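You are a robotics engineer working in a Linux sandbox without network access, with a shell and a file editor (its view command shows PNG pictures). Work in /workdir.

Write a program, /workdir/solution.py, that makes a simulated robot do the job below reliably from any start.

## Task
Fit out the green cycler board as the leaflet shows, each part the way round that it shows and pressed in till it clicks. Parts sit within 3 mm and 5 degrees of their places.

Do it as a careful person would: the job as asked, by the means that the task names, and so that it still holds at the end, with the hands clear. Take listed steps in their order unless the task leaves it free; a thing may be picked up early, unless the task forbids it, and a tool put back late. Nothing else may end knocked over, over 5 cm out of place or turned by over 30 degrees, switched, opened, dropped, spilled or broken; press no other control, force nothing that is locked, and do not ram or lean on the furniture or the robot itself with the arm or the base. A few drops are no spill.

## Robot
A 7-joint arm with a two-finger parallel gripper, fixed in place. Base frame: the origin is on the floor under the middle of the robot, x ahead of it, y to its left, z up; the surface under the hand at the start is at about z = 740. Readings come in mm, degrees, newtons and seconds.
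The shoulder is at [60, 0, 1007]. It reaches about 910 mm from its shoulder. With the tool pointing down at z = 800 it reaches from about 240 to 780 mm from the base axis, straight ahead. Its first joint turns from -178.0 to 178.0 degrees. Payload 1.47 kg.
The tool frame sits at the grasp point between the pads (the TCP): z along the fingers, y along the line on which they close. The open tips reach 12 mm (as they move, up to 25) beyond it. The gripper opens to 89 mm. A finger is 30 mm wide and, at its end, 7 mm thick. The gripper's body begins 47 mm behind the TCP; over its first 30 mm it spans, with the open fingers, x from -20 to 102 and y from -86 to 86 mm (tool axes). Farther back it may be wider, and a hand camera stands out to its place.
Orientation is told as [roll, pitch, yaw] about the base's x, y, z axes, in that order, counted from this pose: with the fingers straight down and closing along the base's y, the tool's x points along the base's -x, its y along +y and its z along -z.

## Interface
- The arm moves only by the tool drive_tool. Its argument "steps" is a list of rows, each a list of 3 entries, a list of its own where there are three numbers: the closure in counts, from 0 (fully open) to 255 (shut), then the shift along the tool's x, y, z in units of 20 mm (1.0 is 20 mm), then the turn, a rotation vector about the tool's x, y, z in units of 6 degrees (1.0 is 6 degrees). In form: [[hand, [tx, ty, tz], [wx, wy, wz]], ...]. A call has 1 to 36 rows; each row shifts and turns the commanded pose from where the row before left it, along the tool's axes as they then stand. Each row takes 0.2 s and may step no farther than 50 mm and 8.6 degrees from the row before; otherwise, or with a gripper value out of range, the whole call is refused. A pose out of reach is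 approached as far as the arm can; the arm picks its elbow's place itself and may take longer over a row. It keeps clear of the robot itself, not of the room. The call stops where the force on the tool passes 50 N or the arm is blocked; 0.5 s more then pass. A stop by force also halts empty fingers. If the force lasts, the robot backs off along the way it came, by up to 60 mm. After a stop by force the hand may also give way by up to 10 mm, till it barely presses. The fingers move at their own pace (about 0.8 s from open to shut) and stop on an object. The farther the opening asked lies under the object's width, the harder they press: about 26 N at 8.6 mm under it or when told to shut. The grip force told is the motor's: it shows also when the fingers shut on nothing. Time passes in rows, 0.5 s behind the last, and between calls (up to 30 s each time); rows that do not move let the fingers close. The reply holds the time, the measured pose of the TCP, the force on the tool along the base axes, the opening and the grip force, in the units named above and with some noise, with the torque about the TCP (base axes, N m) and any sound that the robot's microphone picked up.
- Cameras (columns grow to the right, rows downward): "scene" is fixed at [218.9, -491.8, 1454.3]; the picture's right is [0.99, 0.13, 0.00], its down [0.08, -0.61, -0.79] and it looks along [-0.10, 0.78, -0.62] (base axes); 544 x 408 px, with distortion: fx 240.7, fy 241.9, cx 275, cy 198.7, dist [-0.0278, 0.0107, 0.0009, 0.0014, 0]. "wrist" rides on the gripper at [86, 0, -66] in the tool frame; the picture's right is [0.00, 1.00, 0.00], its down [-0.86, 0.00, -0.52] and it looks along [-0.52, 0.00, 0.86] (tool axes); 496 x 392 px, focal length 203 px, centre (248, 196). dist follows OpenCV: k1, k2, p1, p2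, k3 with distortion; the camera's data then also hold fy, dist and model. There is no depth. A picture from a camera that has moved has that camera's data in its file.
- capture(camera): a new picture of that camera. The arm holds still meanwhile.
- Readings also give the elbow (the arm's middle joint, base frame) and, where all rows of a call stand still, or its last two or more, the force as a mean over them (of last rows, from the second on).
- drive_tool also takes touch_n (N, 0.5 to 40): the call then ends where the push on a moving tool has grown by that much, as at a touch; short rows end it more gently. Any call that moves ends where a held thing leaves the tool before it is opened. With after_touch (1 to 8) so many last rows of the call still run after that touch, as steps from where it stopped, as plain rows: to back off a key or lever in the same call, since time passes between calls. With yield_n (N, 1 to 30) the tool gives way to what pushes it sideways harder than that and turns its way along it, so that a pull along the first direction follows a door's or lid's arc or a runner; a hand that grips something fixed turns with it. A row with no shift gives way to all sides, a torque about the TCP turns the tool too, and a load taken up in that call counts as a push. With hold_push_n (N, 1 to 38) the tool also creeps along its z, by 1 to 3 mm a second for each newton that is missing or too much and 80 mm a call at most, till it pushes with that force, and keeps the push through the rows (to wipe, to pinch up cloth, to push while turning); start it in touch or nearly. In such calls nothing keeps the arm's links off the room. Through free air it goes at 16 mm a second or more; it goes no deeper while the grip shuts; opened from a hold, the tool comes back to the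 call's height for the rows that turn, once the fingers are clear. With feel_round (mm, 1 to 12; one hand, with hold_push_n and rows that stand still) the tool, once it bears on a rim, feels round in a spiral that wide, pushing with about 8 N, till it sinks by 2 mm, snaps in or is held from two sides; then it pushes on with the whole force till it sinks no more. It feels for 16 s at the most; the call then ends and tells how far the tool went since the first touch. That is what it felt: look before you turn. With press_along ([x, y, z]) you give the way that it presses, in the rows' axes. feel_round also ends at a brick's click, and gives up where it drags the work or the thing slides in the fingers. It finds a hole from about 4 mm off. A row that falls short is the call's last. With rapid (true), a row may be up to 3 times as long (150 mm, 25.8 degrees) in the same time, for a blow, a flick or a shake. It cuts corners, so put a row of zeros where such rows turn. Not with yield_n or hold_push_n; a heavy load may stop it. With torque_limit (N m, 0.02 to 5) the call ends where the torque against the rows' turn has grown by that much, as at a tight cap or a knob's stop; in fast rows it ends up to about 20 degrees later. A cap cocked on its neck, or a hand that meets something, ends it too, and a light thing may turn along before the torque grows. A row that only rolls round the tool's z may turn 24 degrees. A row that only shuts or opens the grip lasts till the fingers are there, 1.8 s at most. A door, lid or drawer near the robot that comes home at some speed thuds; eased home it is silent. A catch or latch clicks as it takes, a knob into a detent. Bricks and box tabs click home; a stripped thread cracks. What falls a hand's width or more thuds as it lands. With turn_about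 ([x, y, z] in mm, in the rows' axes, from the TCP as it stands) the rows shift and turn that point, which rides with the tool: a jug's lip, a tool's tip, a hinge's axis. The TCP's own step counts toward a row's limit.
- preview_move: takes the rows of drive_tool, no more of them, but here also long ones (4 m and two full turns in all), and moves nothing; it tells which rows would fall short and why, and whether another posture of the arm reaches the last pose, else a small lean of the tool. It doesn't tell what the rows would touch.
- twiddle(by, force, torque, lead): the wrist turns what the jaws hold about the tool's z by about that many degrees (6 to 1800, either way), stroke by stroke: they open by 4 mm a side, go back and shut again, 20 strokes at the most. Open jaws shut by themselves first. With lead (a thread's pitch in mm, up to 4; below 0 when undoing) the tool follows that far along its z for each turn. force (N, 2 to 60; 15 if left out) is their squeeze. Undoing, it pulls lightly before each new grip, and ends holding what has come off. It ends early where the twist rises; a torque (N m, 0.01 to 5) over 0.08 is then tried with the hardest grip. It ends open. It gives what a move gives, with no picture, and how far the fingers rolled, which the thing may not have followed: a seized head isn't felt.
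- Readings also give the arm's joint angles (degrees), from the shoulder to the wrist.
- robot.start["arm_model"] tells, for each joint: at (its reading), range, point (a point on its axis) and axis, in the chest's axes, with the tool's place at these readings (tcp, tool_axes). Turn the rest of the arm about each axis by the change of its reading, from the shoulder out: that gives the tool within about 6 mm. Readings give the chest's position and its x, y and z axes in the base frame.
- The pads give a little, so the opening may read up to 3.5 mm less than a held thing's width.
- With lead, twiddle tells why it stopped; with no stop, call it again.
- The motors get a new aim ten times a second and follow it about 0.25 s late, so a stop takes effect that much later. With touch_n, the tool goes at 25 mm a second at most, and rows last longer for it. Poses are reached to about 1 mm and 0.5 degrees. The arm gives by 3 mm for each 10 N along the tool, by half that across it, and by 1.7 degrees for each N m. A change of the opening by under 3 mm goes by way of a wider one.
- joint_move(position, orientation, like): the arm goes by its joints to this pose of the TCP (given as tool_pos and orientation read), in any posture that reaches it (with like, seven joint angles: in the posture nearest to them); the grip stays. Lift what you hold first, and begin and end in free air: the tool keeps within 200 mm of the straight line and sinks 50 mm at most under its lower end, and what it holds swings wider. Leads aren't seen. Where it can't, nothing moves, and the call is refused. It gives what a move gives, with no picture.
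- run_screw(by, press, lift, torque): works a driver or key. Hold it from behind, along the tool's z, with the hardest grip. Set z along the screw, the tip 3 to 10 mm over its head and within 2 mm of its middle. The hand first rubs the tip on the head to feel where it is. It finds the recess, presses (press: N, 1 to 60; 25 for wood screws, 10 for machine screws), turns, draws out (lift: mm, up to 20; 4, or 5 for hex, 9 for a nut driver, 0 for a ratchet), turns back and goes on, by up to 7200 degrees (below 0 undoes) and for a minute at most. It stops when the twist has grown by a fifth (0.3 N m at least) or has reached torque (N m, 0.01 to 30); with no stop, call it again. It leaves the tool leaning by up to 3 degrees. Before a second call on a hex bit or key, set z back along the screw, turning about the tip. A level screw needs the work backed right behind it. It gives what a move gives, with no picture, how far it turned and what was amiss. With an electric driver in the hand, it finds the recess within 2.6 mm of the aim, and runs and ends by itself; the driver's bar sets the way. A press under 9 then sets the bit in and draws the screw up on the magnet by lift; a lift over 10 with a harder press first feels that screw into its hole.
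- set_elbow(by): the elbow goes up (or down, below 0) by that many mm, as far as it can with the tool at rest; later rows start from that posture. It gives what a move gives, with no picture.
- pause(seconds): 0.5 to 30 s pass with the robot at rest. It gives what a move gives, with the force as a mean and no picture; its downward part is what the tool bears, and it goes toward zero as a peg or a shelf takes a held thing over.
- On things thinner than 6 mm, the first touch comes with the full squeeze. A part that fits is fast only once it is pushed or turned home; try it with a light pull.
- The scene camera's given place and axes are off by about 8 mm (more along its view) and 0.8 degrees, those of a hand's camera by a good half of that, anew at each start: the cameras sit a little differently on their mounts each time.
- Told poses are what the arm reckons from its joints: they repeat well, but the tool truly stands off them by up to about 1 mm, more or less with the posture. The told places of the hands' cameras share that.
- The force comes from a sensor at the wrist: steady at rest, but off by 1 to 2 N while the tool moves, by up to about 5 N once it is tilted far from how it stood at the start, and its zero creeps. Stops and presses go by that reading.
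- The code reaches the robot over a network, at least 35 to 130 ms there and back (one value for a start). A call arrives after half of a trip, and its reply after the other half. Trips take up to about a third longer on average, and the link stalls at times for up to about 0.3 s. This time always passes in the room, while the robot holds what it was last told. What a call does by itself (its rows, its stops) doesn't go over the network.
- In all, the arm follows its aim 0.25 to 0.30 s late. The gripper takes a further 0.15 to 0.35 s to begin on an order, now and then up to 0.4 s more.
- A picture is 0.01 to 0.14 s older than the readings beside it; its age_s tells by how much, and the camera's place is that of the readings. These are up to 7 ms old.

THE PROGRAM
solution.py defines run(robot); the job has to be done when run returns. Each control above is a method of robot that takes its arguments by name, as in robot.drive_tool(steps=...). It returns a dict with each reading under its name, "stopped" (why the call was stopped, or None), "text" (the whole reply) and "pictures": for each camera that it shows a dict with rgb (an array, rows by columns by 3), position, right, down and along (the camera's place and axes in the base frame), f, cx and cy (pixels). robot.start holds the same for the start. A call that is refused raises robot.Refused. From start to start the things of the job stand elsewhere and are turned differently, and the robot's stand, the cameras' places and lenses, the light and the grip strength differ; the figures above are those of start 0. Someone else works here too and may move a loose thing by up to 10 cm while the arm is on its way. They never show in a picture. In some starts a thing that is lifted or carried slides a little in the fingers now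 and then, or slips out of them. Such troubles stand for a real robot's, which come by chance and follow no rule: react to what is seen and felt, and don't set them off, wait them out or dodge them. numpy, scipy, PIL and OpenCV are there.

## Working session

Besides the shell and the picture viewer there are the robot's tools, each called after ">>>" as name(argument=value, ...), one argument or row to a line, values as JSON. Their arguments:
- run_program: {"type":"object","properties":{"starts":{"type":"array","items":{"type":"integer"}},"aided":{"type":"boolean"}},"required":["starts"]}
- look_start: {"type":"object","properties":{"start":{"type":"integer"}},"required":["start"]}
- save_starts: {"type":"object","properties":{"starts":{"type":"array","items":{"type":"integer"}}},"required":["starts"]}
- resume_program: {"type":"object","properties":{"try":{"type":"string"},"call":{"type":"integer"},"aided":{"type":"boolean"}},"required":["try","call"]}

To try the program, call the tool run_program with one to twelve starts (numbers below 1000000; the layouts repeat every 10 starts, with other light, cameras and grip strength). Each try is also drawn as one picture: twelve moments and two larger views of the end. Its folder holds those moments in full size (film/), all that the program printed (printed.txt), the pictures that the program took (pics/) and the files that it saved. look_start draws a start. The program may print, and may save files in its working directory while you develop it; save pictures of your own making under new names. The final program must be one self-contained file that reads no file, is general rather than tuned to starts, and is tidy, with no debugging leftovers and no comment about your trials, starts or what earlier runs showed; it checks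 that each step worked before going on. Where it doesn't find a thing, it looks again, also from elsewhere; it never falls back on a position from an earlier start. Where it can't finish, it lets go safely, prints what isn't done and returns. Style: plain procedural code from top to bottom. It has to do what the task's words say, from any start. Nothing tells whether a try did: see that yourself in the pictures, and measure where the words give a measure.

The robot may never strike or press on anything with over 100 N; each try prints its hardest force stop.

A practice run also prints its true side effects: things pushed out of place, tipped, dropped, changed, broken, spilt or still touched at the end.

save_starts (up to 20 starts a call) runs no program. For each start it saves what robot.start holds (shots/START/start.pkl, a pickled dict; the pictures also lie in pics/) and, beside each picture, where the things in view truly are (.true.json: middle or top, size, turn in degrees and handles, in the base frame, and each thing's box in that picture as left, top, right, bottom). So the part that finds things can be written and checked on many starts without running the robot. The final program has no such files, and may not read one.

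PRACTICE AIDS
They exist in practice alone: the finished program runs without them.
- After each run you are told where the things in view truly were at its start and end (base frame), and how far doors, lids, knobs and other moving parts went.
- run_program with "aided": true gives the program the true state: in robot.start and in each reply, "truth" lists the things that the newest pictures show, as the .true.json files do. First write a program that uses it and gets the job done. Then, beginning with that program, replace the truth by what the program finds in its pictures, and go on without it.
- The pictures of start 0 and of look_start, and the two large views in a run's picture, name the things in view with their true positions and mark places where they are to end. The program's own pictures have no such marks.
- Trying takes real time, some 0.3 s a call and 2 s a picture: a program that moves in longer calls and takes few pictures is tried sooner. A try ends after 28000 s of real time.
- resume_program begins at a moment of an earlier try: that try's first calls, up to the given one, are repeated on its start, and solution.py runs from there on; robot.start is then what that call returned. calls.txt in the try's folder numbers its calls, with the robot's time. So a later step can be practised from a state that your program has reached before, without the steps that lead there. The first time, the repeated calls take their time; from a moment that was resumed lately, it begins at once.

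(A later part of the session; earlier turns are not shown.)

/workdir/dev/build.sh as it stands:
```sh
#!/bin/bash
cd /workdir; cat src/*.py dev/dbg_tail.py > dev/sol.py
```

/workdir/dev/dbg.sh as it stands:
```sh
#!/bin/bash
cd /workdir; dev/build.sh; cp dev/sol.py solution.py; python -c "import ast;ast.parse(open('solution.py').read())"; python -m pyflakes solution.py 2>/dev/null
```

```bash
cd /workdir && cat src/e_arm.py src/h_room.py
```

```text
# ---------------------------------------------------------------- the arm

FINGERS_DOWN = np.diag([-1.0, 1.0, -1.0])
CAMERA_IN_TOOL = (86.4, 0, -66.2)
COUNTS, OPENINGS = (255, 220, 190, 160, 130, 100, 50, 0), (0, 11.9, 22.7, 32.8, 43.9, 54, 72, 88.9)


def read_arm(start):
    arm, chest = start["arm_model"], pose(np.array(start["chest axes"]).T, start["chest position"])
    axes = unit(np.array(arm["axis"]) @ chest[:3, :3].T)
    tool = chest @ pose(Rotation.from_matrix(np.array(arm["tool_axes"]).T).as_matrix(), arm["tcp"])
    return SimpleNamespace(at=np.radians(arm["at"]), range=np.radians(arm["range"]), points=apply(chest, arm["point"]), axes=axes,
                           cross=np.cross(np.eye(3), axes[:, None]), tool=tool)


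def forward(joints):
    """For each row of joint angles: the tool's pose, and a point and the direction of each joint's axis."""
    arm = S.arm
    T, points, axes = np.tile(np.eye(4), (len(joints), 1, 1)), [], []
    for k, change in enumerate((joints - arm.at).T[:, :, None, None]):
        points.append(T[:, :3, :3] @ arm.points[k] + T[:, :3, 3])
        axes.append(T[:, :3, :3] @ arm.axes[k])
        T[:, :3, :3] = T[:, :3, :3] @ (np.eye(3) + np.sin(change) * arm.cross[k] + (1 - np.cos(change)) * (arm.cross[k] @ arm.cross[k]))
        T[:, :3, 3] = points[-1] - T[:, :3, :3] @ arm.points[k]
    return T @ arm.tool, np.stack(points, 1), np.stack(axes, 1)


def bearing_of(tools):
    return np.arctan2(tools[:, 1, 3] - S.arm.points[0, 1], tools[:, 0, 3] - S.arm.points[0, 0])


def solve_joints(tools, joints, rounds=40):
    """Joint angles near the given ones that reach the tool poses with the elbow up, and whether they do."""
    bearing = bearing_of(tools)
    low, high = (S.arm.range + (0.12, -0.12)).T
    for n in range(rounds):
        reached, points, axes = forward(joints)
        turned = Rotation.from_matrix(tools[:, :3, :3] @ reached[:, :3, :3].transpose(0, 2, 1)).as_rotvec()
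        error = np.hstack([(tools - reached)[:, :3, 3] / 300, turned])
        J = np.concatenate([np.cross(axes, reached[:, None, :3, 3] - points) / 300, axes], 2)
        wish = np.zeros_like(joints)
        if n < rounds - 8:
            wish[:, 0], wish[:, 2] = 0.2 * (bearing - joints[:, 0]), -0.2 * joints[:, 2]
        for _ in range(2):
            rest = error[..., None] - J.transpose(0, 2, 1) @ wish[..., None]
            step = wish + (J @ np.linalg.solve(J.transpose(0, 2, 1) @ J + 1e-3 * np.eye(6), rest))[..., 0]
            J[((joints <= low) & (step < 0)) | ((joints >= high) & (step > 0))] = 0
        step *= 0.5 / np.maximum(np.abs(step).max(1, keepdims=True), 0.5)
        joints = np.clip(joints + step, low, high)
    return joints, np.linalg.norm(error, axis=1) < 2e-3


def strain(joints, tools):
    """How far postures are from plain ones, with the elbow over the line to the tool and the joints clear of their stops."""
    near_stops = (0.45 - np.abs(joints[..., None] - S.arm.range)).clip(0).sum((1, 2)) + (-0.5 - joints[:, 5]).clip(0)
    return (joints[:, 0] - bearing_of(tools)) ** 2 + 0.3 * joints[:, 2] ** 2 + 0.1 * joints[:, 4] ** 2 + 2 * near_stops


def postures(tools):
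    """A plain posture for each tool pose, and whether there is one."""
    seeds = np.array([[[bearing, 0, 0, 1.6, 0, 1.4, roll] for roll in (-1.8, 1.8)] for bearing in bearing_of(tools)])
    joints, good = solve_joints(np.repeat(tools, 2, 0), seeds.reshape(-1, 7))
    best = np.where(good, strain(joints, np.repeat(tools, 2, 0)), np.inf).reshape(-1, 2).argmin(1) + 2 * np.arange(len(tools))
    return joints[best], good[best]


def take_reading(reply):
    S.tool = pose(Rotation.from_euler("xyz", reply["orientation"], degrees=True).as_matrix() @ FINGERS_DOWN, reply["tool_pos"] + S.bias)
    S.joints, S.opening, S.force = np.radians(reply["joint angles"]), reply["opening"], np.array(reply["ft_force"])
    S.clicks += "snap" in str(reply.get("heard")) or "click" in str(reply.get("heard"))
    if reply["stopped"] or reply.get("heard"): note("   >", str(reply["stopped"]).split(";")[0].replace("the force on the tool", "F")[:70], reply.get("heard"), S.force.round(1), S.opening)  #DEV
    return reply


def rows_through(goals, stride):
    rows, here = [], S.tool
    for goal in goals:
        whole = offset(here, goal)
        n = int(max(1, np.ceil(np.linalg.norm(whole[:3]) / stride), np.ceil(np.degrees(np.linalg.norm(whole[3:])) / 8)))
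        between = nudged(here, np.arange(n + 1)[:, None] / n * whole)
        rows += [[S.closure, (step[:3] / 20).tolist(), (np.degrees(step[3:]) / 6).tolist()] for step in offset(between[:-1], between[1:])] + still(1)
        here = goal
    return rows


def still(count):
    return [[S.closure, [0, 0, 0], [0, 0, 0]]] * count


def drive(rows, **options):
    for first in range(0, len(rows), 36):
        reply = take_reading(S.robot.drive_tool(steps=rows[first:first + 36], **options))
        if reply["stopped"]:
            break
    return reply


def move(*goals, stride=30, **options):
    """Takes the tool through these poses on straight lines."""
    return drive(rows_through(goals, stride), **options)


def settle(goal, within=0.3):
    """Takes out what is left between the tool and a pose that it has all but reached."""
    for _ in range(4):
        left = offset(S.tool, goal)
        if np.linalg.norm(left[:3]) < within and np.degrees(np.linalg.norm(left[3:])) < within:
            break
        move(goal)


def aim_opening(width):
    S.closure = int(round(np.interp(width, OPENINGS, COUNTS)))


def set_opening(width):
    aim_opening(width)
    drive(still(1))
    drive(still(2))


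def swing(goal, joints):
    angles = Rotation.from_matrix(goal[:3, :3] @ FINGERS_DOWN).as_euler("xyz", degrees=True)
    return take_reading(S.robot.joint_move(position=(goal[:3, 3] - S.bias).tolist(), orientation=angles.tolist(), like=np.degrees(joints).tolist()))


def photograph():
    drive(still(1))
    return view_of(S.robot.capture(camera="wrist")["pictures"]["wrist"])


def view_of(picture):
    """A picture of the hand camera, made ready for measuring. The tool's readings are brought into line with the camera's place."""
    S.pictures += 1
    drift = (picture["position"] - apply(S.tool, CAMERA_IN_TOOL)).clip(-2, 2) / min(S.pictures, 10)
    S.bias, S.tool = S.bias + drift, shift(drift) @ S.tool
    view = SimpleNamespace(rgb=picture["rgb"], f=picture["f"], centre=np.array([picture["cx"], picture["cy"]]) - 0.5, lens=None,
                           told=camera_pose(picture), tool=S.tool, opening=S.opening)
    view.cam = view.told @ S.mount
    view.depth, view.slopes = hand_depths(view), slopes_of(view.rgb)
    keep(view)  #DEV
    return view


# ---------------------------------------------------------------- room for the hand

MAP_LOW, MAP_SIZE = np.array([-680, -360]), (760, 1240)
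FINGER_MARGINS, BODY_MARGINS = (0.5, 1.5, 3, 5), (3, 5, 8, 12)


def height_map(things, heights):
    """A map of heights over the bench, by the square mm, with these things added."""
    heights = heights.copy()
    for shape, T in things:
        M = inv(S.board) @ T
        for piece in shape.solids:
            corners = apply(M, corners_of(piece.mid, piece.half))[:, :2] - MAP_LOW
            low, high = (np.clip(edge, 0, MAP_SIZE[::-1]).astype(int) for edge in (corners.min(0), corners.max(0) + 2))
            x, y = np.meshgrid(np.arange(low[0], high[0]) + MAP_LOW[0], np.arange(low[1], high[1]) + MAP_LOW[1])
            sky = apply(inv(M), np.stack([x, y, np.full(x.shape, 500)], -1))
            patch = heights[low[1]:high[1], low[0]:high[0]]
            np.maximum(patch, 500 - cast(sky, np.broadcast_to(np.float32(-M[2, :3]), sky.shape), piece), out=patch)
    return heights


def widened(heights, margins):
    return np.stack([cv2.dilate(heights, np.ones((2 * int(margin) + 1,) * 2, np.uint8)) for margin in margins], -1)


def lay_ground():
    """Maps the things that stay where they are."""
    S.heights = height_map(S.fixtures + placed(S.fitted), np.zeros(MAP_SIZE, np.float32))
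    S.ground_high, S.ground_low = (spread_out(S.heights, np.ones((5, 5), np.uint8)) for spread_out in (cv2.dilate, cv2.erode))
    busy = np.maximum(S.heights, S.clutter.clip(0, 100))
    S.air_for_hand, S.air_for_arm = widened(np.maximum(busy, 54), [15])[..., 0] + 10, widened(np.maximum(busy, 25 * on_bench()), [50])[..., 0] + 60


def room_for(things):
    """The heights that the fingers and the rest of the hand must stay over, for each of their margins."""
    heights = height_map(things, S.heights)
    return SimpleNamespace(heights=heights, fingers=widened(heights, FINGER_MARGINS) + 0.8, body=widened(heights, BODY_MARGINS) + np.float32(BODY_MARGINS),
                           clutter=S.clutter)


def shell(x, y, z, step):
    """Points on the faces of the block that spans these three ranges."""
    axes = [np.linspace(low, high, int(np.ceil(abs(high - low) / step)) + 1) for low, high in (x, y, z)]
    points = np.stack(np.meshgrid(*axes), -1).reshape(-1, 3)
    return points[((points == points.min(0)) | (points == points.max(0))).any(1)]


def finger_points(opening, step):
    y, z = opening / 2, fingertip(opening)
    one = np.vstack([shell((-15, 15), (y, y + 6.3), (z, z - 15), step), shell((-15, 15), (y, y + 6.3), (z - 20, z - 40), 2 * step),
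                     shell((-8.5, 8.5), (y + 7, y + 14), (z - 11.5, z - 42), 2 * step)])
    return np.vstack([one, one * (1, -1, 1)])


def body_points(opening):
    links = np.array([(x, *(np.multiply(a, 1 - t) + np.multiply(b, t))) for wide, outline in finger_outlines(opening)[2:] for x in (-wide, 0, wide)
                      for a, b in zip(outline[:3], outline[1:4]) for t in (0, 0.25, 0.5, 0.75)])
    return np.vstack([links, links * (1, -1, 1), PALM])


PALM = np.vstack([shell((-22, 22), (-50, 50), (-47, -48), 14), shell((-28, 28), (-50, 50), (-85, -86), 14), shell((-35, 35), (-50, 50), (-120, -150), 25),
                  shell((-56, -28), (-16, 16), (-83, -125), 16), shell((68, 106), (-13, 13), (-62, -110), 14), shell((35, 68), (-13, 13), (-105, -130), 26),
                  [(45 * np.cos(a), 45 * np.sin(a), z) for a in np.arange(12) * np.pi / 6 for z in range(-190, -300, -25)]])


def depths_in(levels, tools, points):
    """For each pose of the tool, how deep these points of it reach into a map of heights, or into each of a stack of maps."""
    places = apply(np.float32(inv(S.board) @ tools), points)
    cells = (places[..., :2] - MAP_LOW + 0.5).astype(int)
    heights = levels[cells[..., 1].clip(0, MAP_SIZE[0] - 1), cells[..., 0].clip(0, MAP_SIZE[1] - 1)]
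    return (heights - places[..., 2].reshape(places.shape[:2] + (1,) * (levels.ndim - 2))).max(1, initial=-1e6)


def crowding(room, tools, opening, step=3.0):
    """For each pose of the hand: 0 with room to spare, more the nearer it comes to things, infinite where it would touch them."""
    fingers, body = finger_points(opening, step), body_points(opening)
    near = np.hstack([depths_in(room.fingers, tools, fingers), depths_in(room.body, tools, body)]) > 0
    unsure = depths_in(room.clutter, tools, fingers).clip(0) / 12 + (depths_in(room.clutter, tools, body) + 5).clip(0) / 4
    return np.where(near[:, 0] | near[:, 4], np.inf, near @ (0, 1.2, 0.5, 0.2, 0, 0.6, 0.3, 0.15) + unsure)


def arm_depths(joints):
    """For each posture, how far the wrist and the forearm are too low over what lies under them."""
    points = forward(joints)[1]
    return np.max([depths_in(S.air_for_arm, np.array([shift(place) for place in points[:, 5] + t * (points[:, 3] - points[:, 5])]), np.zeros((1, 3)))
                   for t in (0, 0.25, 0.5)], 0)


def hand_and_load():
    """Points that outline the hand and what it holds, in the tool's frame."""
    load = [apply(S.load, S.held.shape.corners)] if S.held else []
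    return np.vstack([finger_points(S.opening, 99), finger_points(np.interp(S.closure, COUNTS[::-1], OPENINGS[::-1]), 99), body_points(OPENINGS[-1]), *load])


def aloft(tool):
    """A pose straight above this one, in which the hand and what it holds are clear of the parts on the bench and on the board."""
    return shift(0, 0, max(0, S.board[2, 3] + 76 - apply(tool, hand_and_load())[:, 2].min())) @ tool


def porches(tool, joints):
    """Ways from a pose to where the arm can swing: straight up, then perhaps forward, away from the leaflet, and upright.
    Each with its length, its poses, and the posture at its end."""
    ways, outline, lean = [], hand_and_load(), np.cross(tool[:3, 2], -UP) + 1e-9
    clutter, back = widened(S.clutter.clip(0, 100), [10])[..., 0] + 10, apply(inv(S.board), tool[:3, 3])[1]
    for forth in np.unique((back - np.array([300, 90, 20, -50, -120])).clip(0)):
        line = np.array([shift(-t * S.board[:3, 1]) @ aloft(tool) for t in np.linspace(0, forth, 12)])
        least = depths_in(clutter, line, outline).max().clip(0)
        for higher, upright in itertools.product((0, 30, 80), (0, 0.5, 1) if tilt_of(tool) > 15 else (0,)):
            over, front = shift(0, 0, least + higher) @ line[[0, -1]]
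            ways.append((forth + 1.5 * higher + 200 * upright, [over, front, shift(front[:3, 3]) @ turn(lean, upright * tilt_of(tool)) @ pose(front[:3, :3])]))
    ends, good = solve_joints(np.array([poses[-1] for _, poses in ways]), np.tile(joints, (len(ways), 1)), 20)
    return [SimpleNamespace(length=length, poses=poses, joints=end) for (length, poses), end, fine in zip(ways, ends, good) if fine]


def pass_through(poses):
    """Takes the tool through these poses, leaving out those that it is at already. Whether it came to the last."""
    steps = [pose_after for before, pose_after in zip([S.tool, *poses], poses) if not alike(before, pose_after, 1.5)]
    if steps:
        move(*steps)
    return alike(S.tool, poses[-1], 3)


def can_swing(start, end):
    """Whether the arm stays well clear of everything as it goes by its joints from one posture to another."""
    joints = np.linspace(start, end, 8 + int(np.abs(end - start).max() / 0.06))
    return depths_in(S.air_for_hand, forward(joints)[0], hand_and_load()).max() < 0 and arm_depths(joints).max() < 0


def alike(one, other, within):
    return np.linalg.norm((one - other)[:3, 3]) < within and angle_between(one, other) < within


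def travel(goal, joints=None):
    """Takes the tool up, across and down to a pose. Whether it got there."""
    if np.linalg.norm((S.tool - goal)[:2, 3]) < 12 and angle_between(S.tool, goal) < 12:
        return pass_through([goal])
    taken, refused = None, []
    pairs = itertools.product(porches(S.tool, S.joints), porches(goal, postures(goal[None])[0][0] if joints is None else joints))
    for out, into in sorted(pairs, key=lambda pair: pair[0].length + pair[1].length):
        if sum(angle_between(into.poses[-1], other) < 1 for other in refused) > 1 or not can_swing(out.joints, into.joints):
            continue
        if out is not taken:
            pass_through(out.poses if taken is None else out.poses[-1:])
            taken, out.joints = out, S.joints
        try:
            if can_swing(S.joints, into.joints):
                stopped = swing(into.poses[-1], into.joints)["stopped"]
                if out.length + into.length > 0 or np.abs(S.joints - into.joints).max() > 0.15: note("way", round(out.length), round(into.length), np.degrees(S.joints - into.joints).round())  #DEV
                return not stopped and pass_through([*into.poses[::-1], goal])
        except S.robot.Refused:
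            refused.append(into.poses[-1])
            note("refused", round(out.length), round(into.length), np.degrees(into.joints).round())  #DEV
    note("no way", spot(S.tool), spot(goal))  #DEV
    return False
```

```bash
cd /workdir && cat src/i_look.py
```

```text
# ---------------------------------------------------------------- looking

SURVEY = ((130, -140, 160), (280, -140, 30), (380, -90, 180), (380, 70, 60), (290, 190, 90), (280, 170, 200), (200, 0, -60), (-30, -140, 0),
          (-200, -140, 120), (-200, 20, 0), (-290, 190, 70), (-310, 190, -60), (-410, 90, 180), (-400, -60, 60), (-360, -140, 200))


def on_board(x, y, z=0.0):
    return apply(S.board, (x, y, z))


def slanted(bearing, degrees):
    """A direction that is this far off straight down, toward a bearing in the board's frame."""
    return (S.board @ turn("z", bearing) @ turn("y", -degrees))[:3, :3] @ -UP


def viewpoints(target, way, distance, room, floor):
    """Poses of the hand, with their postures, from which the camera looks at a target along about this way; best first."""
    bearing = np.degrees(np.arctan2(target[1], target[0]))
    tools, costs = [], []
    for lean in (0, 15, 30, 45):
        for roll in range(0, 360, 15):
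            R = (turn("z", bearing) @ turn("y", -lean) @ turn("z", roll))[:3, :3] @ FINGERS_DOWN
            for slant in (8, 20, 32):
                sight = R @ (-np.sin(np.radians(slant)), 0, np.cos(np.radians(slant)))
                tool = pose(R, target - distance * sight - R @ CAMERA_IN_TOOL)
                tools.append(shift(0, 0, max(0, S.board[2, 3] + floor - tool[2, 3])) @ tool)
                sight = unit(target - apply(tools[-1], CAMERA_IN_TOOL))
                costs.append(np.degrees(np.arccos(min(sight @ way, 1))) / 10 + lean / 30 + abs(slant - 26) / 30 + (tools[-1] - tool)[2, 3] / 30)
    tools = np.array(tools)
    costs = costs + 3 * crowding(room, shift(0, 0, -12) @ tools, OPENINGS[-1], 10)
    order = np.argsort(costs)
    for chunk in np.array_split(order[np.isfinite(costs[order])], 8):
        if len(chunk):
            joints, good = postures(tools[chunk])
            yield from zip(tools[chunk][good], joints[good])


def look_at(target, way, distance, floor):
    """A view of a place, taken with the tool at least this high over the bench; None if the arm finds no way to take one."""
    room = room_for(placed(S.loose))
    aim_opening(OPENINGS[-1])
    for tool, joints in itertools.islice(viewpoints(target, way, distance, room, floor), 6):
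        if travel(tool, joints):
            return photograph()
    return None


def looks_at(target, ways, distance, floor):
    return [stage(view) for view in (look_at(target, slanted(*way), distance, floor) for way in ways) if view is not None]


def survey(turned):
    """Views of the whole bench round the board."""
    return [view for x, y, bearing in SURVEY for view in looks_at(on_board(x, y, 10), [(bearing + turned, 20)], 215, 130)]


def furnish(board, holders):
    S.board = board
    S.fixtures = [(BOARD, board)] + [(shape, board @ place) for shape, place in BACKDROP] + [(HOLDER, T) for T in holders]
    lay_ground()


def find_board(start):
    """Finds the board, and the hand camera's true place by looking at the board from several sides. Gives those views."""
    scene = start["pictures"]["scene"]
    views = [view_of(start["pictures"]["wrist"]),
             SimpleNamespace(rgb=scene["rgb"], f=scene["f"], centre=np.array([scene["cx"], scene["cy"]]) - 0.5, cam=camera_pose(scene),
                             lens=scene.get("dist"), depth=np.full(scene["rgb"].shape[:2], 1e6, np.float32))]
    for _ in range(3):
        furnish(search_board(views, BENCH_HEIGHT, S.tool[:2, 3], 460, 5)[0], [])
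        fresh = [look_at(on_board(0, -5, 22), slanted(*way), 190, 90) for way in ((90, 5), (0, 38), (180, 38), (-90, 30), (70, 35))]
        fits = [(view, *board_in_view(view, S.board)) for view in fresh if view is not None]
        good = [(view, board) for view, board, share in fits if share > 0.35]
        if len(good) >= 3:
            board, S.mount = calibrate(*zip(*good), BENCH_HEIGHT)
            furnish(board, [])
            return [stage(view) for view, _ in good]
        views += [view for view, _, _ in fits]
    return None


def rest_of(part):
    return [other for other in S.loose + S.fitted if other is not part]


def close_views(views, part):
    return views_round(views, part.shape, middle_of(part), part.shape.body.half.max() + 20, placed(rest_of(part)))


def lose(part):
    """Strikes a part off the lists, to be looked for round where it last was."""
    S.loose, S.fitted = ([other for other in parts if other is not part] for parts in (S.loose, S.fitted))
    S.traces.append(middle_of(part))
    note("lost", part.shape.name, spot(part.pose))  #DEV


def gone(part, view):
    """Whether a view clearly shows something else where a part was."""
    borne, shown = colour_fit(close_views([view], part), part.shape, part.pose[None], False)
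    return shown[0] > 1.2 * np.prod(part.shape.body.half) ** (2 / 3) and borne[0] < -0.35 * shown[0]


def review(view):
    for part in [part for part in S.loose if np.linalg.norm(view.cam[:3, 3] - middle_of(part)) < 260 and gone(part, view)]:
        lose(part)


def look_again(wanted):
    """Looks for missing parts: round where they last were, then, if the wanted kind is not found there, all over the bench."""
    traces, S.traces = S.traces, []
    for trace in traces:
        if missing():
            x, y = np.clip(apply(inv(S.board), trace)[:2], *np.transpose(BENCH) + [[30], [-30]])
            views = looks_at(on_board(x, y, 10), [(20, 22), (160, 22), (-90, 15)], 230, 130)
            for view in views:
                review(view)
            take_stock(views, np.clip([(x - 160, x + 160), (y - 160, y + 160)], *np.transpose(BENCH)[:, :, None]), 0.72)
    for turned in (90, 0):
        if not any(part.shape is wanted for part in S.loose):
            views = survey(turned) + looks_at(on_board(0, 0, 22), [(turned, 20), (turned + 180, 20)], 200, 110)
            for view in views:
                review(view)
            take_stock(views, BENCH, 0.55)
    S.traces = []


def refit(part, views):
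    """Works a part's pose out anew from these views, whichever way up."""
    vars(part).update(vars(locate(views, part.shape, middle_of(part), placed(rest_of(part)), [part.pose])), views=views)
    note("refit", part.shape.name, len(views), spot(part.pose), "c%.2f e%.2f lead %.2f" % (part.colour, part.edges, part.lead))  #DEV


def examine(part):
    """Looks at a part from nearby, from more sides as long as its pose is in doubt. Whether it is the part that it was taken for."""
    first, views = np.degrees(np.arctan2(*(inv(S.board) @ part.pose)[1::-1, 2])) if abs(part.pose[2, 2]) < 0.8 else 20, []
    for n, bearing in enumerate((180, 0, 90, 270)):
        if (part.sure > 0.78 and part.lead > 0.1 and n != 1) or (n == 3 and part.sure < 0.6):
            break
        views += looks_at(middle_of(part), [(first + bearing, 40)], 145, 70)
        if views and gone(part, views[-1]):
            lose(part)
            return False
        refit(part, views + best_views(part.views, middle_of(part), 5 - len(views)) if n == 0 else best_views(views + part.views[n:], middle_of(part), 5))
    if part.sure < 0.6:
        S.mistakes.append((part.shape, middle_of(part)))
        lose(part)
    return part.sure >= 0.6


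def stiffness(mm, degrees):
    """Weights that hold a fit to a pose by about this much, along and about each axis of a part."""
    return np.diag(np.r_[np.ones(3) / np.square(mm), np.ones(3) / np.radians(degrees) ** 2])


def track(part, view):
    """Fits a part's pose to one more view, close to where it was. Whether that view bears it out."""
    views = close_views([view], part)
    if not views or gone(part, view):
        return False
    fit = judge(views, part.shape, refine(views, part.shape, part.pose[None], [4, 3, 2, 2, 2], (part.pose, stiffness(0.6, 1.2))))
    note("track", np.r_[(fit.pose - part.pose)[:3, 3], angle_between(fit.pose, part.pose)].round(1), "c%.2f e%.2f" % (fit.colour, fit.edges))  #DEV
    keep_fit(view, fit)  #DEV
    if fit.sure < 0.62:
        return False
    part.pose, part.views = fit.pose, [view] + part.views[:4]
    return True


def fit_in_hand(part, view, grip):
    """The pose of the tool in the frame of the part that it holds, which may have slid or turned between the pads."""
    shape, due = part.shape, view.tool @ inv(grip)
    part.pose, across = due, np.abs(grip[:3, 1]) > 0.9
    views, (x, y, z) = close_views([view], part), view.tool[:3, :3].T
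    free = np.array([np.r_[x, 0, 0, 0], np.r_[z, 0, 0, 0], np.r_[0, 0, 0, y]])
    middle = shift(middle_of(part))
    Ts = np.array([shift(a * x + b * z) @ middle @ turn(y, c) @ inv(middle) @ due for a in (-6, 0, 6) for b in (-5, 0, 5, 10) for c in (-30, -15, 0, 15, 30)])
    Ts = climb(views, shape, best_of(views, shape, Ts, 10, True), [2, 1.5, 1], free)
    held = refine(views, shape, due[None], [3, 2, 2, 2], (due, stiffness(0.7, np.where(across, 5, 0.3))))
    slid = refine(views, shape, np.concatenate([due[None], Ts]), [4, 3, 3, 2, 2, 2], (due, stiffness(np.where(across, 0.7, 20), np.where(across, 40, 0.3))))
    held, slid = judge(views, shape, held), judge(views, shape, slid)
    across_sight = np.linalg.norm(np.cross(middle_of(slid) - middle[:3, 3], unit(middle[:3, 3] - view.cam[:3, 3])))
    moved = across_sight > 1.5 or angle_between(slid.pose, due) > 7
    fit = slid if moved and slid.edges + slid.colour / 2 > held.edges + held.colour / 2 + 0.08 else held
    note("in hand", *["%s c%.2f e%.2f" % (show6(inv(view.tool) @ due @ shift(shape.body.mid), inv(view.tool) @ f.pose @ shift(shape.body.mid)), f.colour, f.edges) for f in (held, slid)], "slid" if fit is slid else "")  #DEV
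    keep_fit(view, fit)  #DEV
    part.pose, S.load = fit.pose, inv(view.tool) @ fit.pose
    return inv(fit.pose) @ view.tool


def board_here(view):
    """The board's pose as this view has it."""
    near = cut(view, None, None, placed(S.loose + S.fitted))
    return refine([near], BOARD, S.board[None], [3, 2, 2], (S.board, stiffness((1, 1, 0.2), (0.02, 0.02, 0.05))))[0]
```

```bash
cd /workdir && cat src/j_grips.py src/d_parts.py
```

```text
# ---------------------------------------------------------------- choosing grips

GAPS = ((5.0, 0.0), (2.5, 0.8))
SETTING_DOWN = 3.0
FACES = np.array([turn("x", 0), turn("x", -90), turn("x", 90), turn("y", 90), turn("y", -90), turn("x", 180)])


def grips_of(shape):
    """The ways to hold a part: the tool's pose in the part's frame, the width that it closes on, a number that is shared by grips
    with the same direction, and how poor the hold is for carrying and for pressing."""
    body, rows = shape.body, []
    pins = [b for b in shape.solids[1:] if b.half[0] > 3.5 and b.mid[1] == 0]
    for k in (0,) + (() if shape.round else (1,)) + ((2,) if pins or shape.round else ()):
        side, up = np.delete(np.eye(3), k, 0)
        width, middle = 2 * body.half[k] + shape.pins * (k == 2), body.mid - UP * shape.pins / 2 * (k == 2)
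        barrel = shape.round and k == 0
        along, high = np.meshgrid(spread(3 if barrel else body.half @ side, 1), spread(body.half @ up, 1))
        face = along.reshape(-1, 1) * side + high.reshape(-1, 1) * up
        face = face[np.hypot(face[:, 0], face[:, 1]) < body.half[0]] if shape.round else face
        for angle, hand in itertools.product(range(0, 360, 10), (1, -1)):
            z, y = np.sin(np.radians(angle)) * side - np.cos(np.radians(angle)) * up, hand * np.eye(3)[k]
            R = np.stack([np.cross(y, z), y, z], 1)
            reach = body.half[0] if shape.round and k == 2 else np.abs(z) @ body.half
            for tip, aside in itertools.product(np.arange(3.5 - reach, min(reach + 8, 33 - reach), 1.25), range(-24, 25, 4)):
                under = face[(face @ z < tip - 0.5) & (np.abs(face @ R[:, 0] - aside) < 14.5)]
                firm = np.sqrt(len(under) * (2 if barrel else 1))
                if firm > 4.5 and (k < 2 or not pins or any(b.mid @ z < tip - 1.5 and abs(b.mid @ R[:, 0] - aside) < 13 for b in pins)):
                    lever = abs(under.mean(0) @ side) * (3 if barrel else 1)
                    carry = (9 / firm) ** 2 + np.linalg.norm(under.mean(0)) / 40 + abs(aside) / 60 + width / 150 + 1.5 * (k == 2)
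                    press = carry + (12 / firm) ** 2 + (lever / (0.3 * firm)) ** 2 if k < 2 else np.inf
                    rows.append((pose(R, middle + R @ (aside, 0, tip - fingertip(width))), width, 1000 * k + 2 * angle + hand + 1, carry, press))
    return SimpleNamespace(**dict(zip(("tools", "widths", "ways", "carry", "press"), map(np.array, zip(*rows)))))


def tilt_of(tools):
    return np.degrees(np.arccos((-tools[..., 2, 2]).clip(-1, 1)))


def way_out(tools):
    """The direction in which the fingers leave a part: as near to straight up as they can slide along its faces."""
    return unit(UP - tools[..., :3, 1] * tools[..., 2:3, 1])


def raised(tools, by):
    tools = tools.copy()
    tools[..., :3, 3] += by * way_out(tools)
    return tools


def awkwardness(tools, widths):
    """The least that these poses of the hand cost on open ground: more the more they lean, infinite where they would meet that ground."""
    costs = (tilt_of(tools) / 55) ** 2 + (np.degrees(np.arcsin(np.abs(tools[:, 2, 1]).clip(0, 1))) / 35) ** 2
    for width in np.unique(widths):
        for points, margin in ((finger_points(width, 99), 0.8), (body_points(width + 10), 5)):
            outer = points[ConvexHull(points).vertices]
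            costs[(widths == width) & ((tools[:, 2, :3] @ outer.T).min(1) + tools[:, 2, 3] < S.board[2, 3] + margin)] = np.inf
    return np.where(tilt_of(tools) < 66, costs, np.inf)


def within_reach(tools, ways, costs):
    """The costs, raised by the arm's strain, and infinite for each direction of grip that it cannot take up with something to spare."""
    ways = ways * 100 + (np.linalg.norm(tools[:, :2, 3], axis=1).clip(740, 1100) - 740) // 6
    usable = np.flatnonzero(np.isfinite(costs))
    kinds, first = np.unique(ways[usable], return_index=True)
    if len(kinds) == 0:
        return costs
    far = raised(tools[usable[first]], 30)
    far[:, :2, 3] += 6 * unit(far[:, :2, 3])
    joints, good = postures(far)
    strains = np.where(good & (arm_depths(joints) < -30), strain(joints, far), np.inf)
    return costs + strains[np.searchsorted(kinds, ways).clip(0, len(kinds) - 1)]


def squeeze_in(room, tools, widths, spans):
    """What it costs to bring the fingers to these poses among the things in the room, and how wide they open there.
    They must clear a span, and close to a width."""
    costs, openings = np.full(len(tools), np.inf), np.zeros(len(tools))
    for width, span in np.unique(np.column_stack([widths, np.maximum(widths, np.ceil(spans - 0.3))]), axis=0):
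        some = np.flatnonzero((widths == width) & (np.maximum(widths, np.ceil(spans - 0.3)) == span))
        some = some[depths_in(room.fingers, tools[some], finger_points(span + 3, 16))[:, 0] < 0]
        shut = crowding(room, tools[some], width)
        some, shut = some[np.isfinite(shut)], shut[np.isfinite(shut)]
        for gap, price in GAPS if len(some) and span < 80 else ():
            cost = np.maximum(shut, crowding(room, tools[some], span + 2 * gap)) + price
            askew = np.isfinite(cost) & (np.abs(tools[some, 2, 1]) > 0.08)
            for back in (8, 18, 35) if askew.any() else ():
                cost[askew] = np.maximum(cost[askew], crowding(room, raised(tools[some[askew]], back), span + 2 * gap, 5))
            better = cost < costs[some]
            costs[some[better]], openings[some[better]] = cost[better], span + 2 * gap
    for failed in S.failures:
        costs += 2.5 * ((angle_between(tools, failed) < 17) & (np.linalg.norm((tools - failed)[:, :3, 3], axis=1) < 25))
    return costs, openings


def cheapest(room, least, widths, *ends):
    """Gives the cost, the number and the openings of the grips that fit in at each end (tool poses and spans), cheapest first."""
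    order, pool = np.argsort(least)[:np.isfinite(least).sum()], []
    for first in range(0, len(order), 150):
        some = order[first:first + 150]
        while pool and pool[0][0] <= least[some[0]] + 0.15:
            yield heapq.heappop(pool)
        costs, openings = least[some], np.zeros((len(some), len(ends)))
        for n, (tools, spans) in enumerate(ends):
            alive = np.isfinite(costs)
            cost, openings[alive, n] = squeeze_in(room, tools[some[alive]], widths[some[alive]], spans[some[alive]])
            costs[alive] += cost
        for cost, number, opening in zip(costs, some, openings):
            if np.isfinite(cost):
                heapq.heappush(pool, (cost, number, tuple(opening)))
    yield from sorted(pool)


def options(grips, poses, prices):
    """The grips that are possible on open ground for a part at any of these poses, with the least that each costs."""
    parts = []
    for n, T in enumerate(poses):
        some = np.flatnonzero(np.isfinite(prices) & (grips.tools[:, :3, 2] @ T[2, :3] < -0.4))
        tools = T @ grips.tools[some]
        least = awkwardness(tools, grips.widths[some]) + prices[some]
        parts.append([column[np.isfinite(least)] for column in (tools, some, grips.ways[some] + 10000 * n, least, np.full(len(some), n))])
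    tools, numbers, ways, least, which = map(np.concatenate, zip(*parts))
    return SimpleNamespace(tools=tools, numbers=numbers, least=within_reach(tools, ways, least), which=which, widths=grips.widths[numbers])


def pick_options(part, grips, skews):
    """The grips on a part where it lies. A part that is taken askew turns in between the fingers as they close."""
    shape, middle, T = part.shape, shift(middle_of(part)), part.pose
    poses, prices = [middle @ turn("z", skew) @ inv(middle) @ T for skew in skews], [(skew / 13) ** 2 + 0.7 * (skew != 0) for skew in skews]
    if shape.round and abs(T[2, 2]) > 0.9:
        poses, prices = [T @ turn("z", a) for a in range(0, 180, 15)], np.zeros(12)
    elif shape.round:
        poses = [U @ turn("z", np.degrees(np.arctan2(-T[2, 0], T[2, 1]))) for U in poses]
    found = options(grips, poses, 0 * grips.carry)
    found.least += np.array(prices)[found.which]
    across = np.einsum("nj,nkj->nk", found.tools[:, :3, 1], apply(T, shape.corners if not shape.round else shape.rim)[None] - found.tools[:, None, :3, 3])
    found.spans = 2 * np.abs(across).max(1)
    return found


def steady_faces(shape):
    return FACES[1:3] if shape.name.endswith("fuse") else FACES[[0, 1, 5]] if shape.round else FACES


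def resting_on(shape, face, place, yaw=0.0):
    """The pose of a part that lies on one of its faces at a place."""
    T = turn("z", yaw) @ face @ shift(-shape.body.mid)
    return shift(place - UP * apply(T, shape.corners)[:, 2].min()) @ T


def straight_in(room, picks, seats):
    """The best move that takes a part to its seat in one grip."""
    order = np.lexsort((seats.least, seats.numbers))
    first, last = (np.searchsorted(seats.numbers[order], picks.numbers, side) for side in ("left", "right"))
    one = np.concatenate([np.flatnonzero(first + k < last) for k in range(6)])
    two = order[np.concatenate([first[first + k < last] + k for k in range(6)])]
    for cost, n, openings in cheapest(room, picks.least[one] + seats.least[two], picks.widths[one], (picks.tools[one], picks.spans[one]), (seats.tools[two], picks.widths[one])):
        return SimpleNamespace(cost=cost, pick=picks.tools[one[n]], number=picks.numbers[one[n]], openings=openings, place=shift(0, 0, 2) @ seats.tools[two[n]], seated=True)
    return None


def by_way_of_rest(room, part, others, picks, seats, limit):
    """The best move that sets a part down, in the open, in such a way that it can be taken from there to its seat."""
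    shape, grips = part.shape, S.grips[part.shape.name]
    faces = steady_faces(shape)
    lying = [awkwardness(resting_on(shape, face, S.board[:3, 3]) @ grips.tools, grips.widths) for face in faces]
    onward, empty = [], room_for([])
    for flat in lying:
        cost, n, _ = next(cheapest(empty, seats.least + flat[seats.numbers], seats.widths, (seats.tools, seats.widths)), (np.inf, 0, ()))
        onward.append((cost, seats.numbers[n]))
    onward = [min([direct] + [(SETTING_DOWN + (flat + other + grips.carry).min() + further[0], (flat + other + grips.carry).argmin())
                              for other, further in zip(lying, onward)]) for flat, direct in zip(lying, onward)]
    totals = np.array([flat + cost for flat, (cost, _) in zip(lying, onward)])
    least = picks.least + (SETTING_DOWN + grips.carry + totals.min(0))[picks.numbers]
    for cost, n, openings in itertools.islice(cheapest(room, np.where(least < limit, least, np.inf), picks.widths, (picks.tools, picks.spans)), 0, 60, 12):
        face = totals[:, picks.numbers[n]].argmin()
        rest = choose_rest(room, part, others, faces[face], *((grips.tools[k], grips.widths[k]) for k in (picks.numbers[n], onward[face][1])))
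        if rest is not None and cost < limit:
            return SimpleNamespace(cost=cost, pick=picks.tools[n], number=picks.numbers[n], openings=(openings[0], rest[1]), place=rest[0], seated=False)
    return None


def choose_rest(room, part, others, face, *grips):
    """Where to set a part down in the first of two grips so that the second can follow: the tool's pose and its opening."""
    clear = np.linalg.norm(part.shape.body.half) + 12
    places = [place for place in S.rests if all(np.linalg.norm((place - middle_of(other))[:2]) > clear + np.linalg.norm(other.shape.body.half) for other in others)]
    if not places:
        return None
    poses = np.array([resting_on(part.shape, face, place, yaw + 15) for place in places for yaw in range(0, 360, 30)])
    (first, width), (second, next_width) = ((poses @ tool, np.full(len(poses), across)) for tool, across in grips)
    least = (np.linalg.norm(poses[:, :2, 3] - S.board[:2, 3], axis=1) + np.linalg.norm(poses[:, :2, 3] - middle_of(part)[:2], axis=1)) / 1500
    least = least + np.abs(np.linalg.norm(poses[:, :2, 3], axis=1) - 540) / 400 + squeeze_in(room, second, next_width, next_width)[0]
    for tools in (first, second):
        least = within_reach(tools, np.arange(len(poses)), least)
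    for _, n, openings in cheapest(room, least, width, (first, width)):
        return first[n], openings[0]
    return None


def plan_move(part, seat, others, aside=False):
    """The best next move of a part: straight into its seat, or else (or to put it aside) to a rest."""
    shape, room = part.shape, room_for(placed(others))
    if shape.name not in S.grips:
        S.grips[shape.name] = grips_of(shape)
    grips, best = S.grips[shape.name], None
    seats = options(grips, [shift(0, 0, -2) @ seat @ turn("z", a) for a in shape.fits], grips.press)
    seats.least += (tilt_of(seats.tools) / 45) ** 2
    for skews, enough in (((0,), 5.5), ((-24, -12, 12, 24), 0)):
        picks = pick_options(part, grips, skews)
        plan = None if aside else straight_in(room, picks, seats)
        best = plan if best is None or (plan is not None and plan.cost < best.cost) else best
        if best is None or best.cost > SETTING_DOWN + 1.5:
            best = by_way_of_rest(room, part, others, picks, seats, np.inf if best is None else best.cost) or best
        if best is not None and (best.cost < enough or (not best.seated and squeeze_in(room, best.pick[None], *[grips.widths[[best.number]]] * 2)[0][0] < 1)):
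            break
    return best


# ---------------------------------------------------------------- the parts

def relay(paint):
    return [box(0, 0, 26.7, 26.7, 0, 25.8, paint), box(0, -10.5, 22.4, 3.4, 25.8, 25.8, "white"), box(0, 3.5, 19, 3.5, 25.8, 25.8, "dark print"),
            box(8, -3, 1.2, 6.5, -10, 0, "brass"), box(-8, -3, 1.2, 6.5, -10, 0, "brass"), box(0, 9, 6.5, 1.2, -10, 0, "brass")]


def fuse(paint):
    return ([box(0, 0, 28.8, 8.8, 0, 20.9, paint)] + [box(0, y, 14, 0, 8, 18, "light print") for y in (-4.4, 4.4)]
            + [box(x, 0, 8, 1.6, -11, 0, "steel") for x in (-8.4, 8.4)])


def terminal_block():
    return ([box(0, 0, 21.7, 16.7, 0, 17.8, "orange"), box(0, 0, 18, 7, -8, 0, "orange")]
            + [box(x, -8.35, 6, 0, 5, 13, "black") for x in (-5, 5)] + [disc(x, 3, 5.6, 17.8, 17.8, "steel") for x in (-5, 5)])


def converter():
    return ([box(0, 0, 57.8, 35.8, 0, 13, "steel"), box(0, -17.9, 52, 0, 1.5, 11, "red"), box(0, -8.7, 27, 5.5, 13, 13, "dark print")]
            + [box(x, 0, 4.3, 4.3, 13, 13, "black") for x in (-20, 20)] + [box(x, y, 2, 2, -7, 0, "brass") for x, y in ((-22, 0), (22, 8), (22, -8))])


def heat_sink():
    return ([box(0, 0, 56, 34, 0, 16, "navy")] + [box(x, 0, 3.6, 3.6, -7, 0, "navy") for x in (-20, 20)]
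            + [box(4.95 * (k + 0.5), 0, 1.6, 6, 16, 16, "navy") for k in range(-5, 5)]
            + [box(4.95 * (k + 0.5), 0, 1.6, 32, 16, 16, "light print") for k in range(-5, 5)])


def display():
    return [box(0, 0, 55.8, 25.8, 0, 14, "black"), box(0, 3.1, 48, 15.6, 14, 14, "screen"), box(0, -9.3, 48, 4.5, 14, 14, "white"),
            box(0, 0, 32, 2.5, -7, 0, "brass")]


def knob(paint):
    return [disc(0, 0, 19.8, 0, 17, paint), disc(0, 0, 6, 0, 0, "black")]


def marks_of(pieces, skin):
    """For each paint that stands out on a face: that paint, its skin samples, and the plain ones next to them."""
    paints, marks = np.array([b.paint if is_mark(b) else "" for b in pieces])[skin[:, 8].astype(int)], []
    for paint, face in sorted(set(zip(paints, skin[:, 7]))):
        mark = (paints == paint) & (skin[:, 7] == face)
        if paint not in ("", pieces[0].paint):
            near = np.linalg.norm(skin[:, None, :3] - skin[mark, :3], axis=2).min(1) < 4
            marks.append((paint, mark, near & (paints == "") & (skin[:, 7] == face)))
    return marks


def part_model(name, pieces, fits):
    """fits: the turns about its axis, in degrees, that leave a part looking the same."""
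    body, low = pieces[0], min(b.mid[2] - b.half[2] for b in pieces)
    shape = model(pieces, name=name, fits=fits, body=body, paint=body.paint, pins=-low, height=2 * body.half[2], round=body.kind == "round")
    shape.entry = 11 if shape.round else shape.pins
    shape.skins = [skin_samples(pieces, step) for step in (np.sqrt(np.prod(body.half) ** (2 / 3) / 9), 1.7)]
    shape.marks = marks_of(pieces, shape.skins[1])
    edges = edge_samples(shape.solids, 6)
    shape.rim = np.float32(edges[edges[:, 12] == 0, :3])
    return shape


BLUE_RELAY, GREY_RELAY = (part_model(f"{name} relay", relay(paint), (0,)) for name, paint in (("blue", "sky"), ("grey", "grey")))
FUSES = [part_model(f"{paint} fuse", fuse(paint), (0, 180)) for paint in ("red", "yellow", "blue", "green")]
TERMINAL = part_model("terminal block", terminal_block(), (0,))
CONVERTER = part_model("converter", converter(), (0,))
HEAT_SINK = part_model("heat sink", heat_sink(), (0, 180))
DISPLAY = part_model("display", display(), (0,))
KNOBS = [part_model(f"{paint} knob", knob(paint), tuple(range(0, 360, 30))) for paint in ("red", "white")]

KINDS = [BLUE_RELAY, TERMINAL, HEAT_SINK, KNOBS[0], *FUSES, DISPLAY, GREY_RELAY, CONVERTER, KNOBS[1]]

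# The leaflet's steps in their order: each part with its place on the board.
STEPS = ([(shape, (x, 45, 28)) for shape, x in zip((BLUE_RELAY, GREY_RELAY, GREY_RELAY, BLUE_RELAY), COLUMNS)]
         + [(shape, (x, -8, 28.7)) for shape, x in zip(FUSES, COLUMNS)]
         + [(TERMINAL, (x, -55, 26.4)) for x in COLUMNS]
         + [(CONVERTER, (105, 47, 24.8)), (HEAT_SINK, (105, 47, 37.9)), (DISPLAY, (105, -6, 25))]
         + [(shape, (x, -53, 24)) for shape, x in zip(KNOBS, (80, 130))])

HOLDER = model([box(0, 0, 160, 240, 0, 17, "foam")], 4)
BACKDROP = [(model([box(0, 75, 422, 153, 0, 320, None)], 99), shift(0, 108.5, 1) @ turn("x", -33)),
            (model([box(0, 50, 1300, 100, 0, 480, None)], 99), shift(0, 301))]
BENCH = ((-492, 396), (-190, 298))
BENCH_HEIGHT = 740
```

```bash
cd /workdir && dev/dbg.sh && echo built
```

```text
(no output)
```

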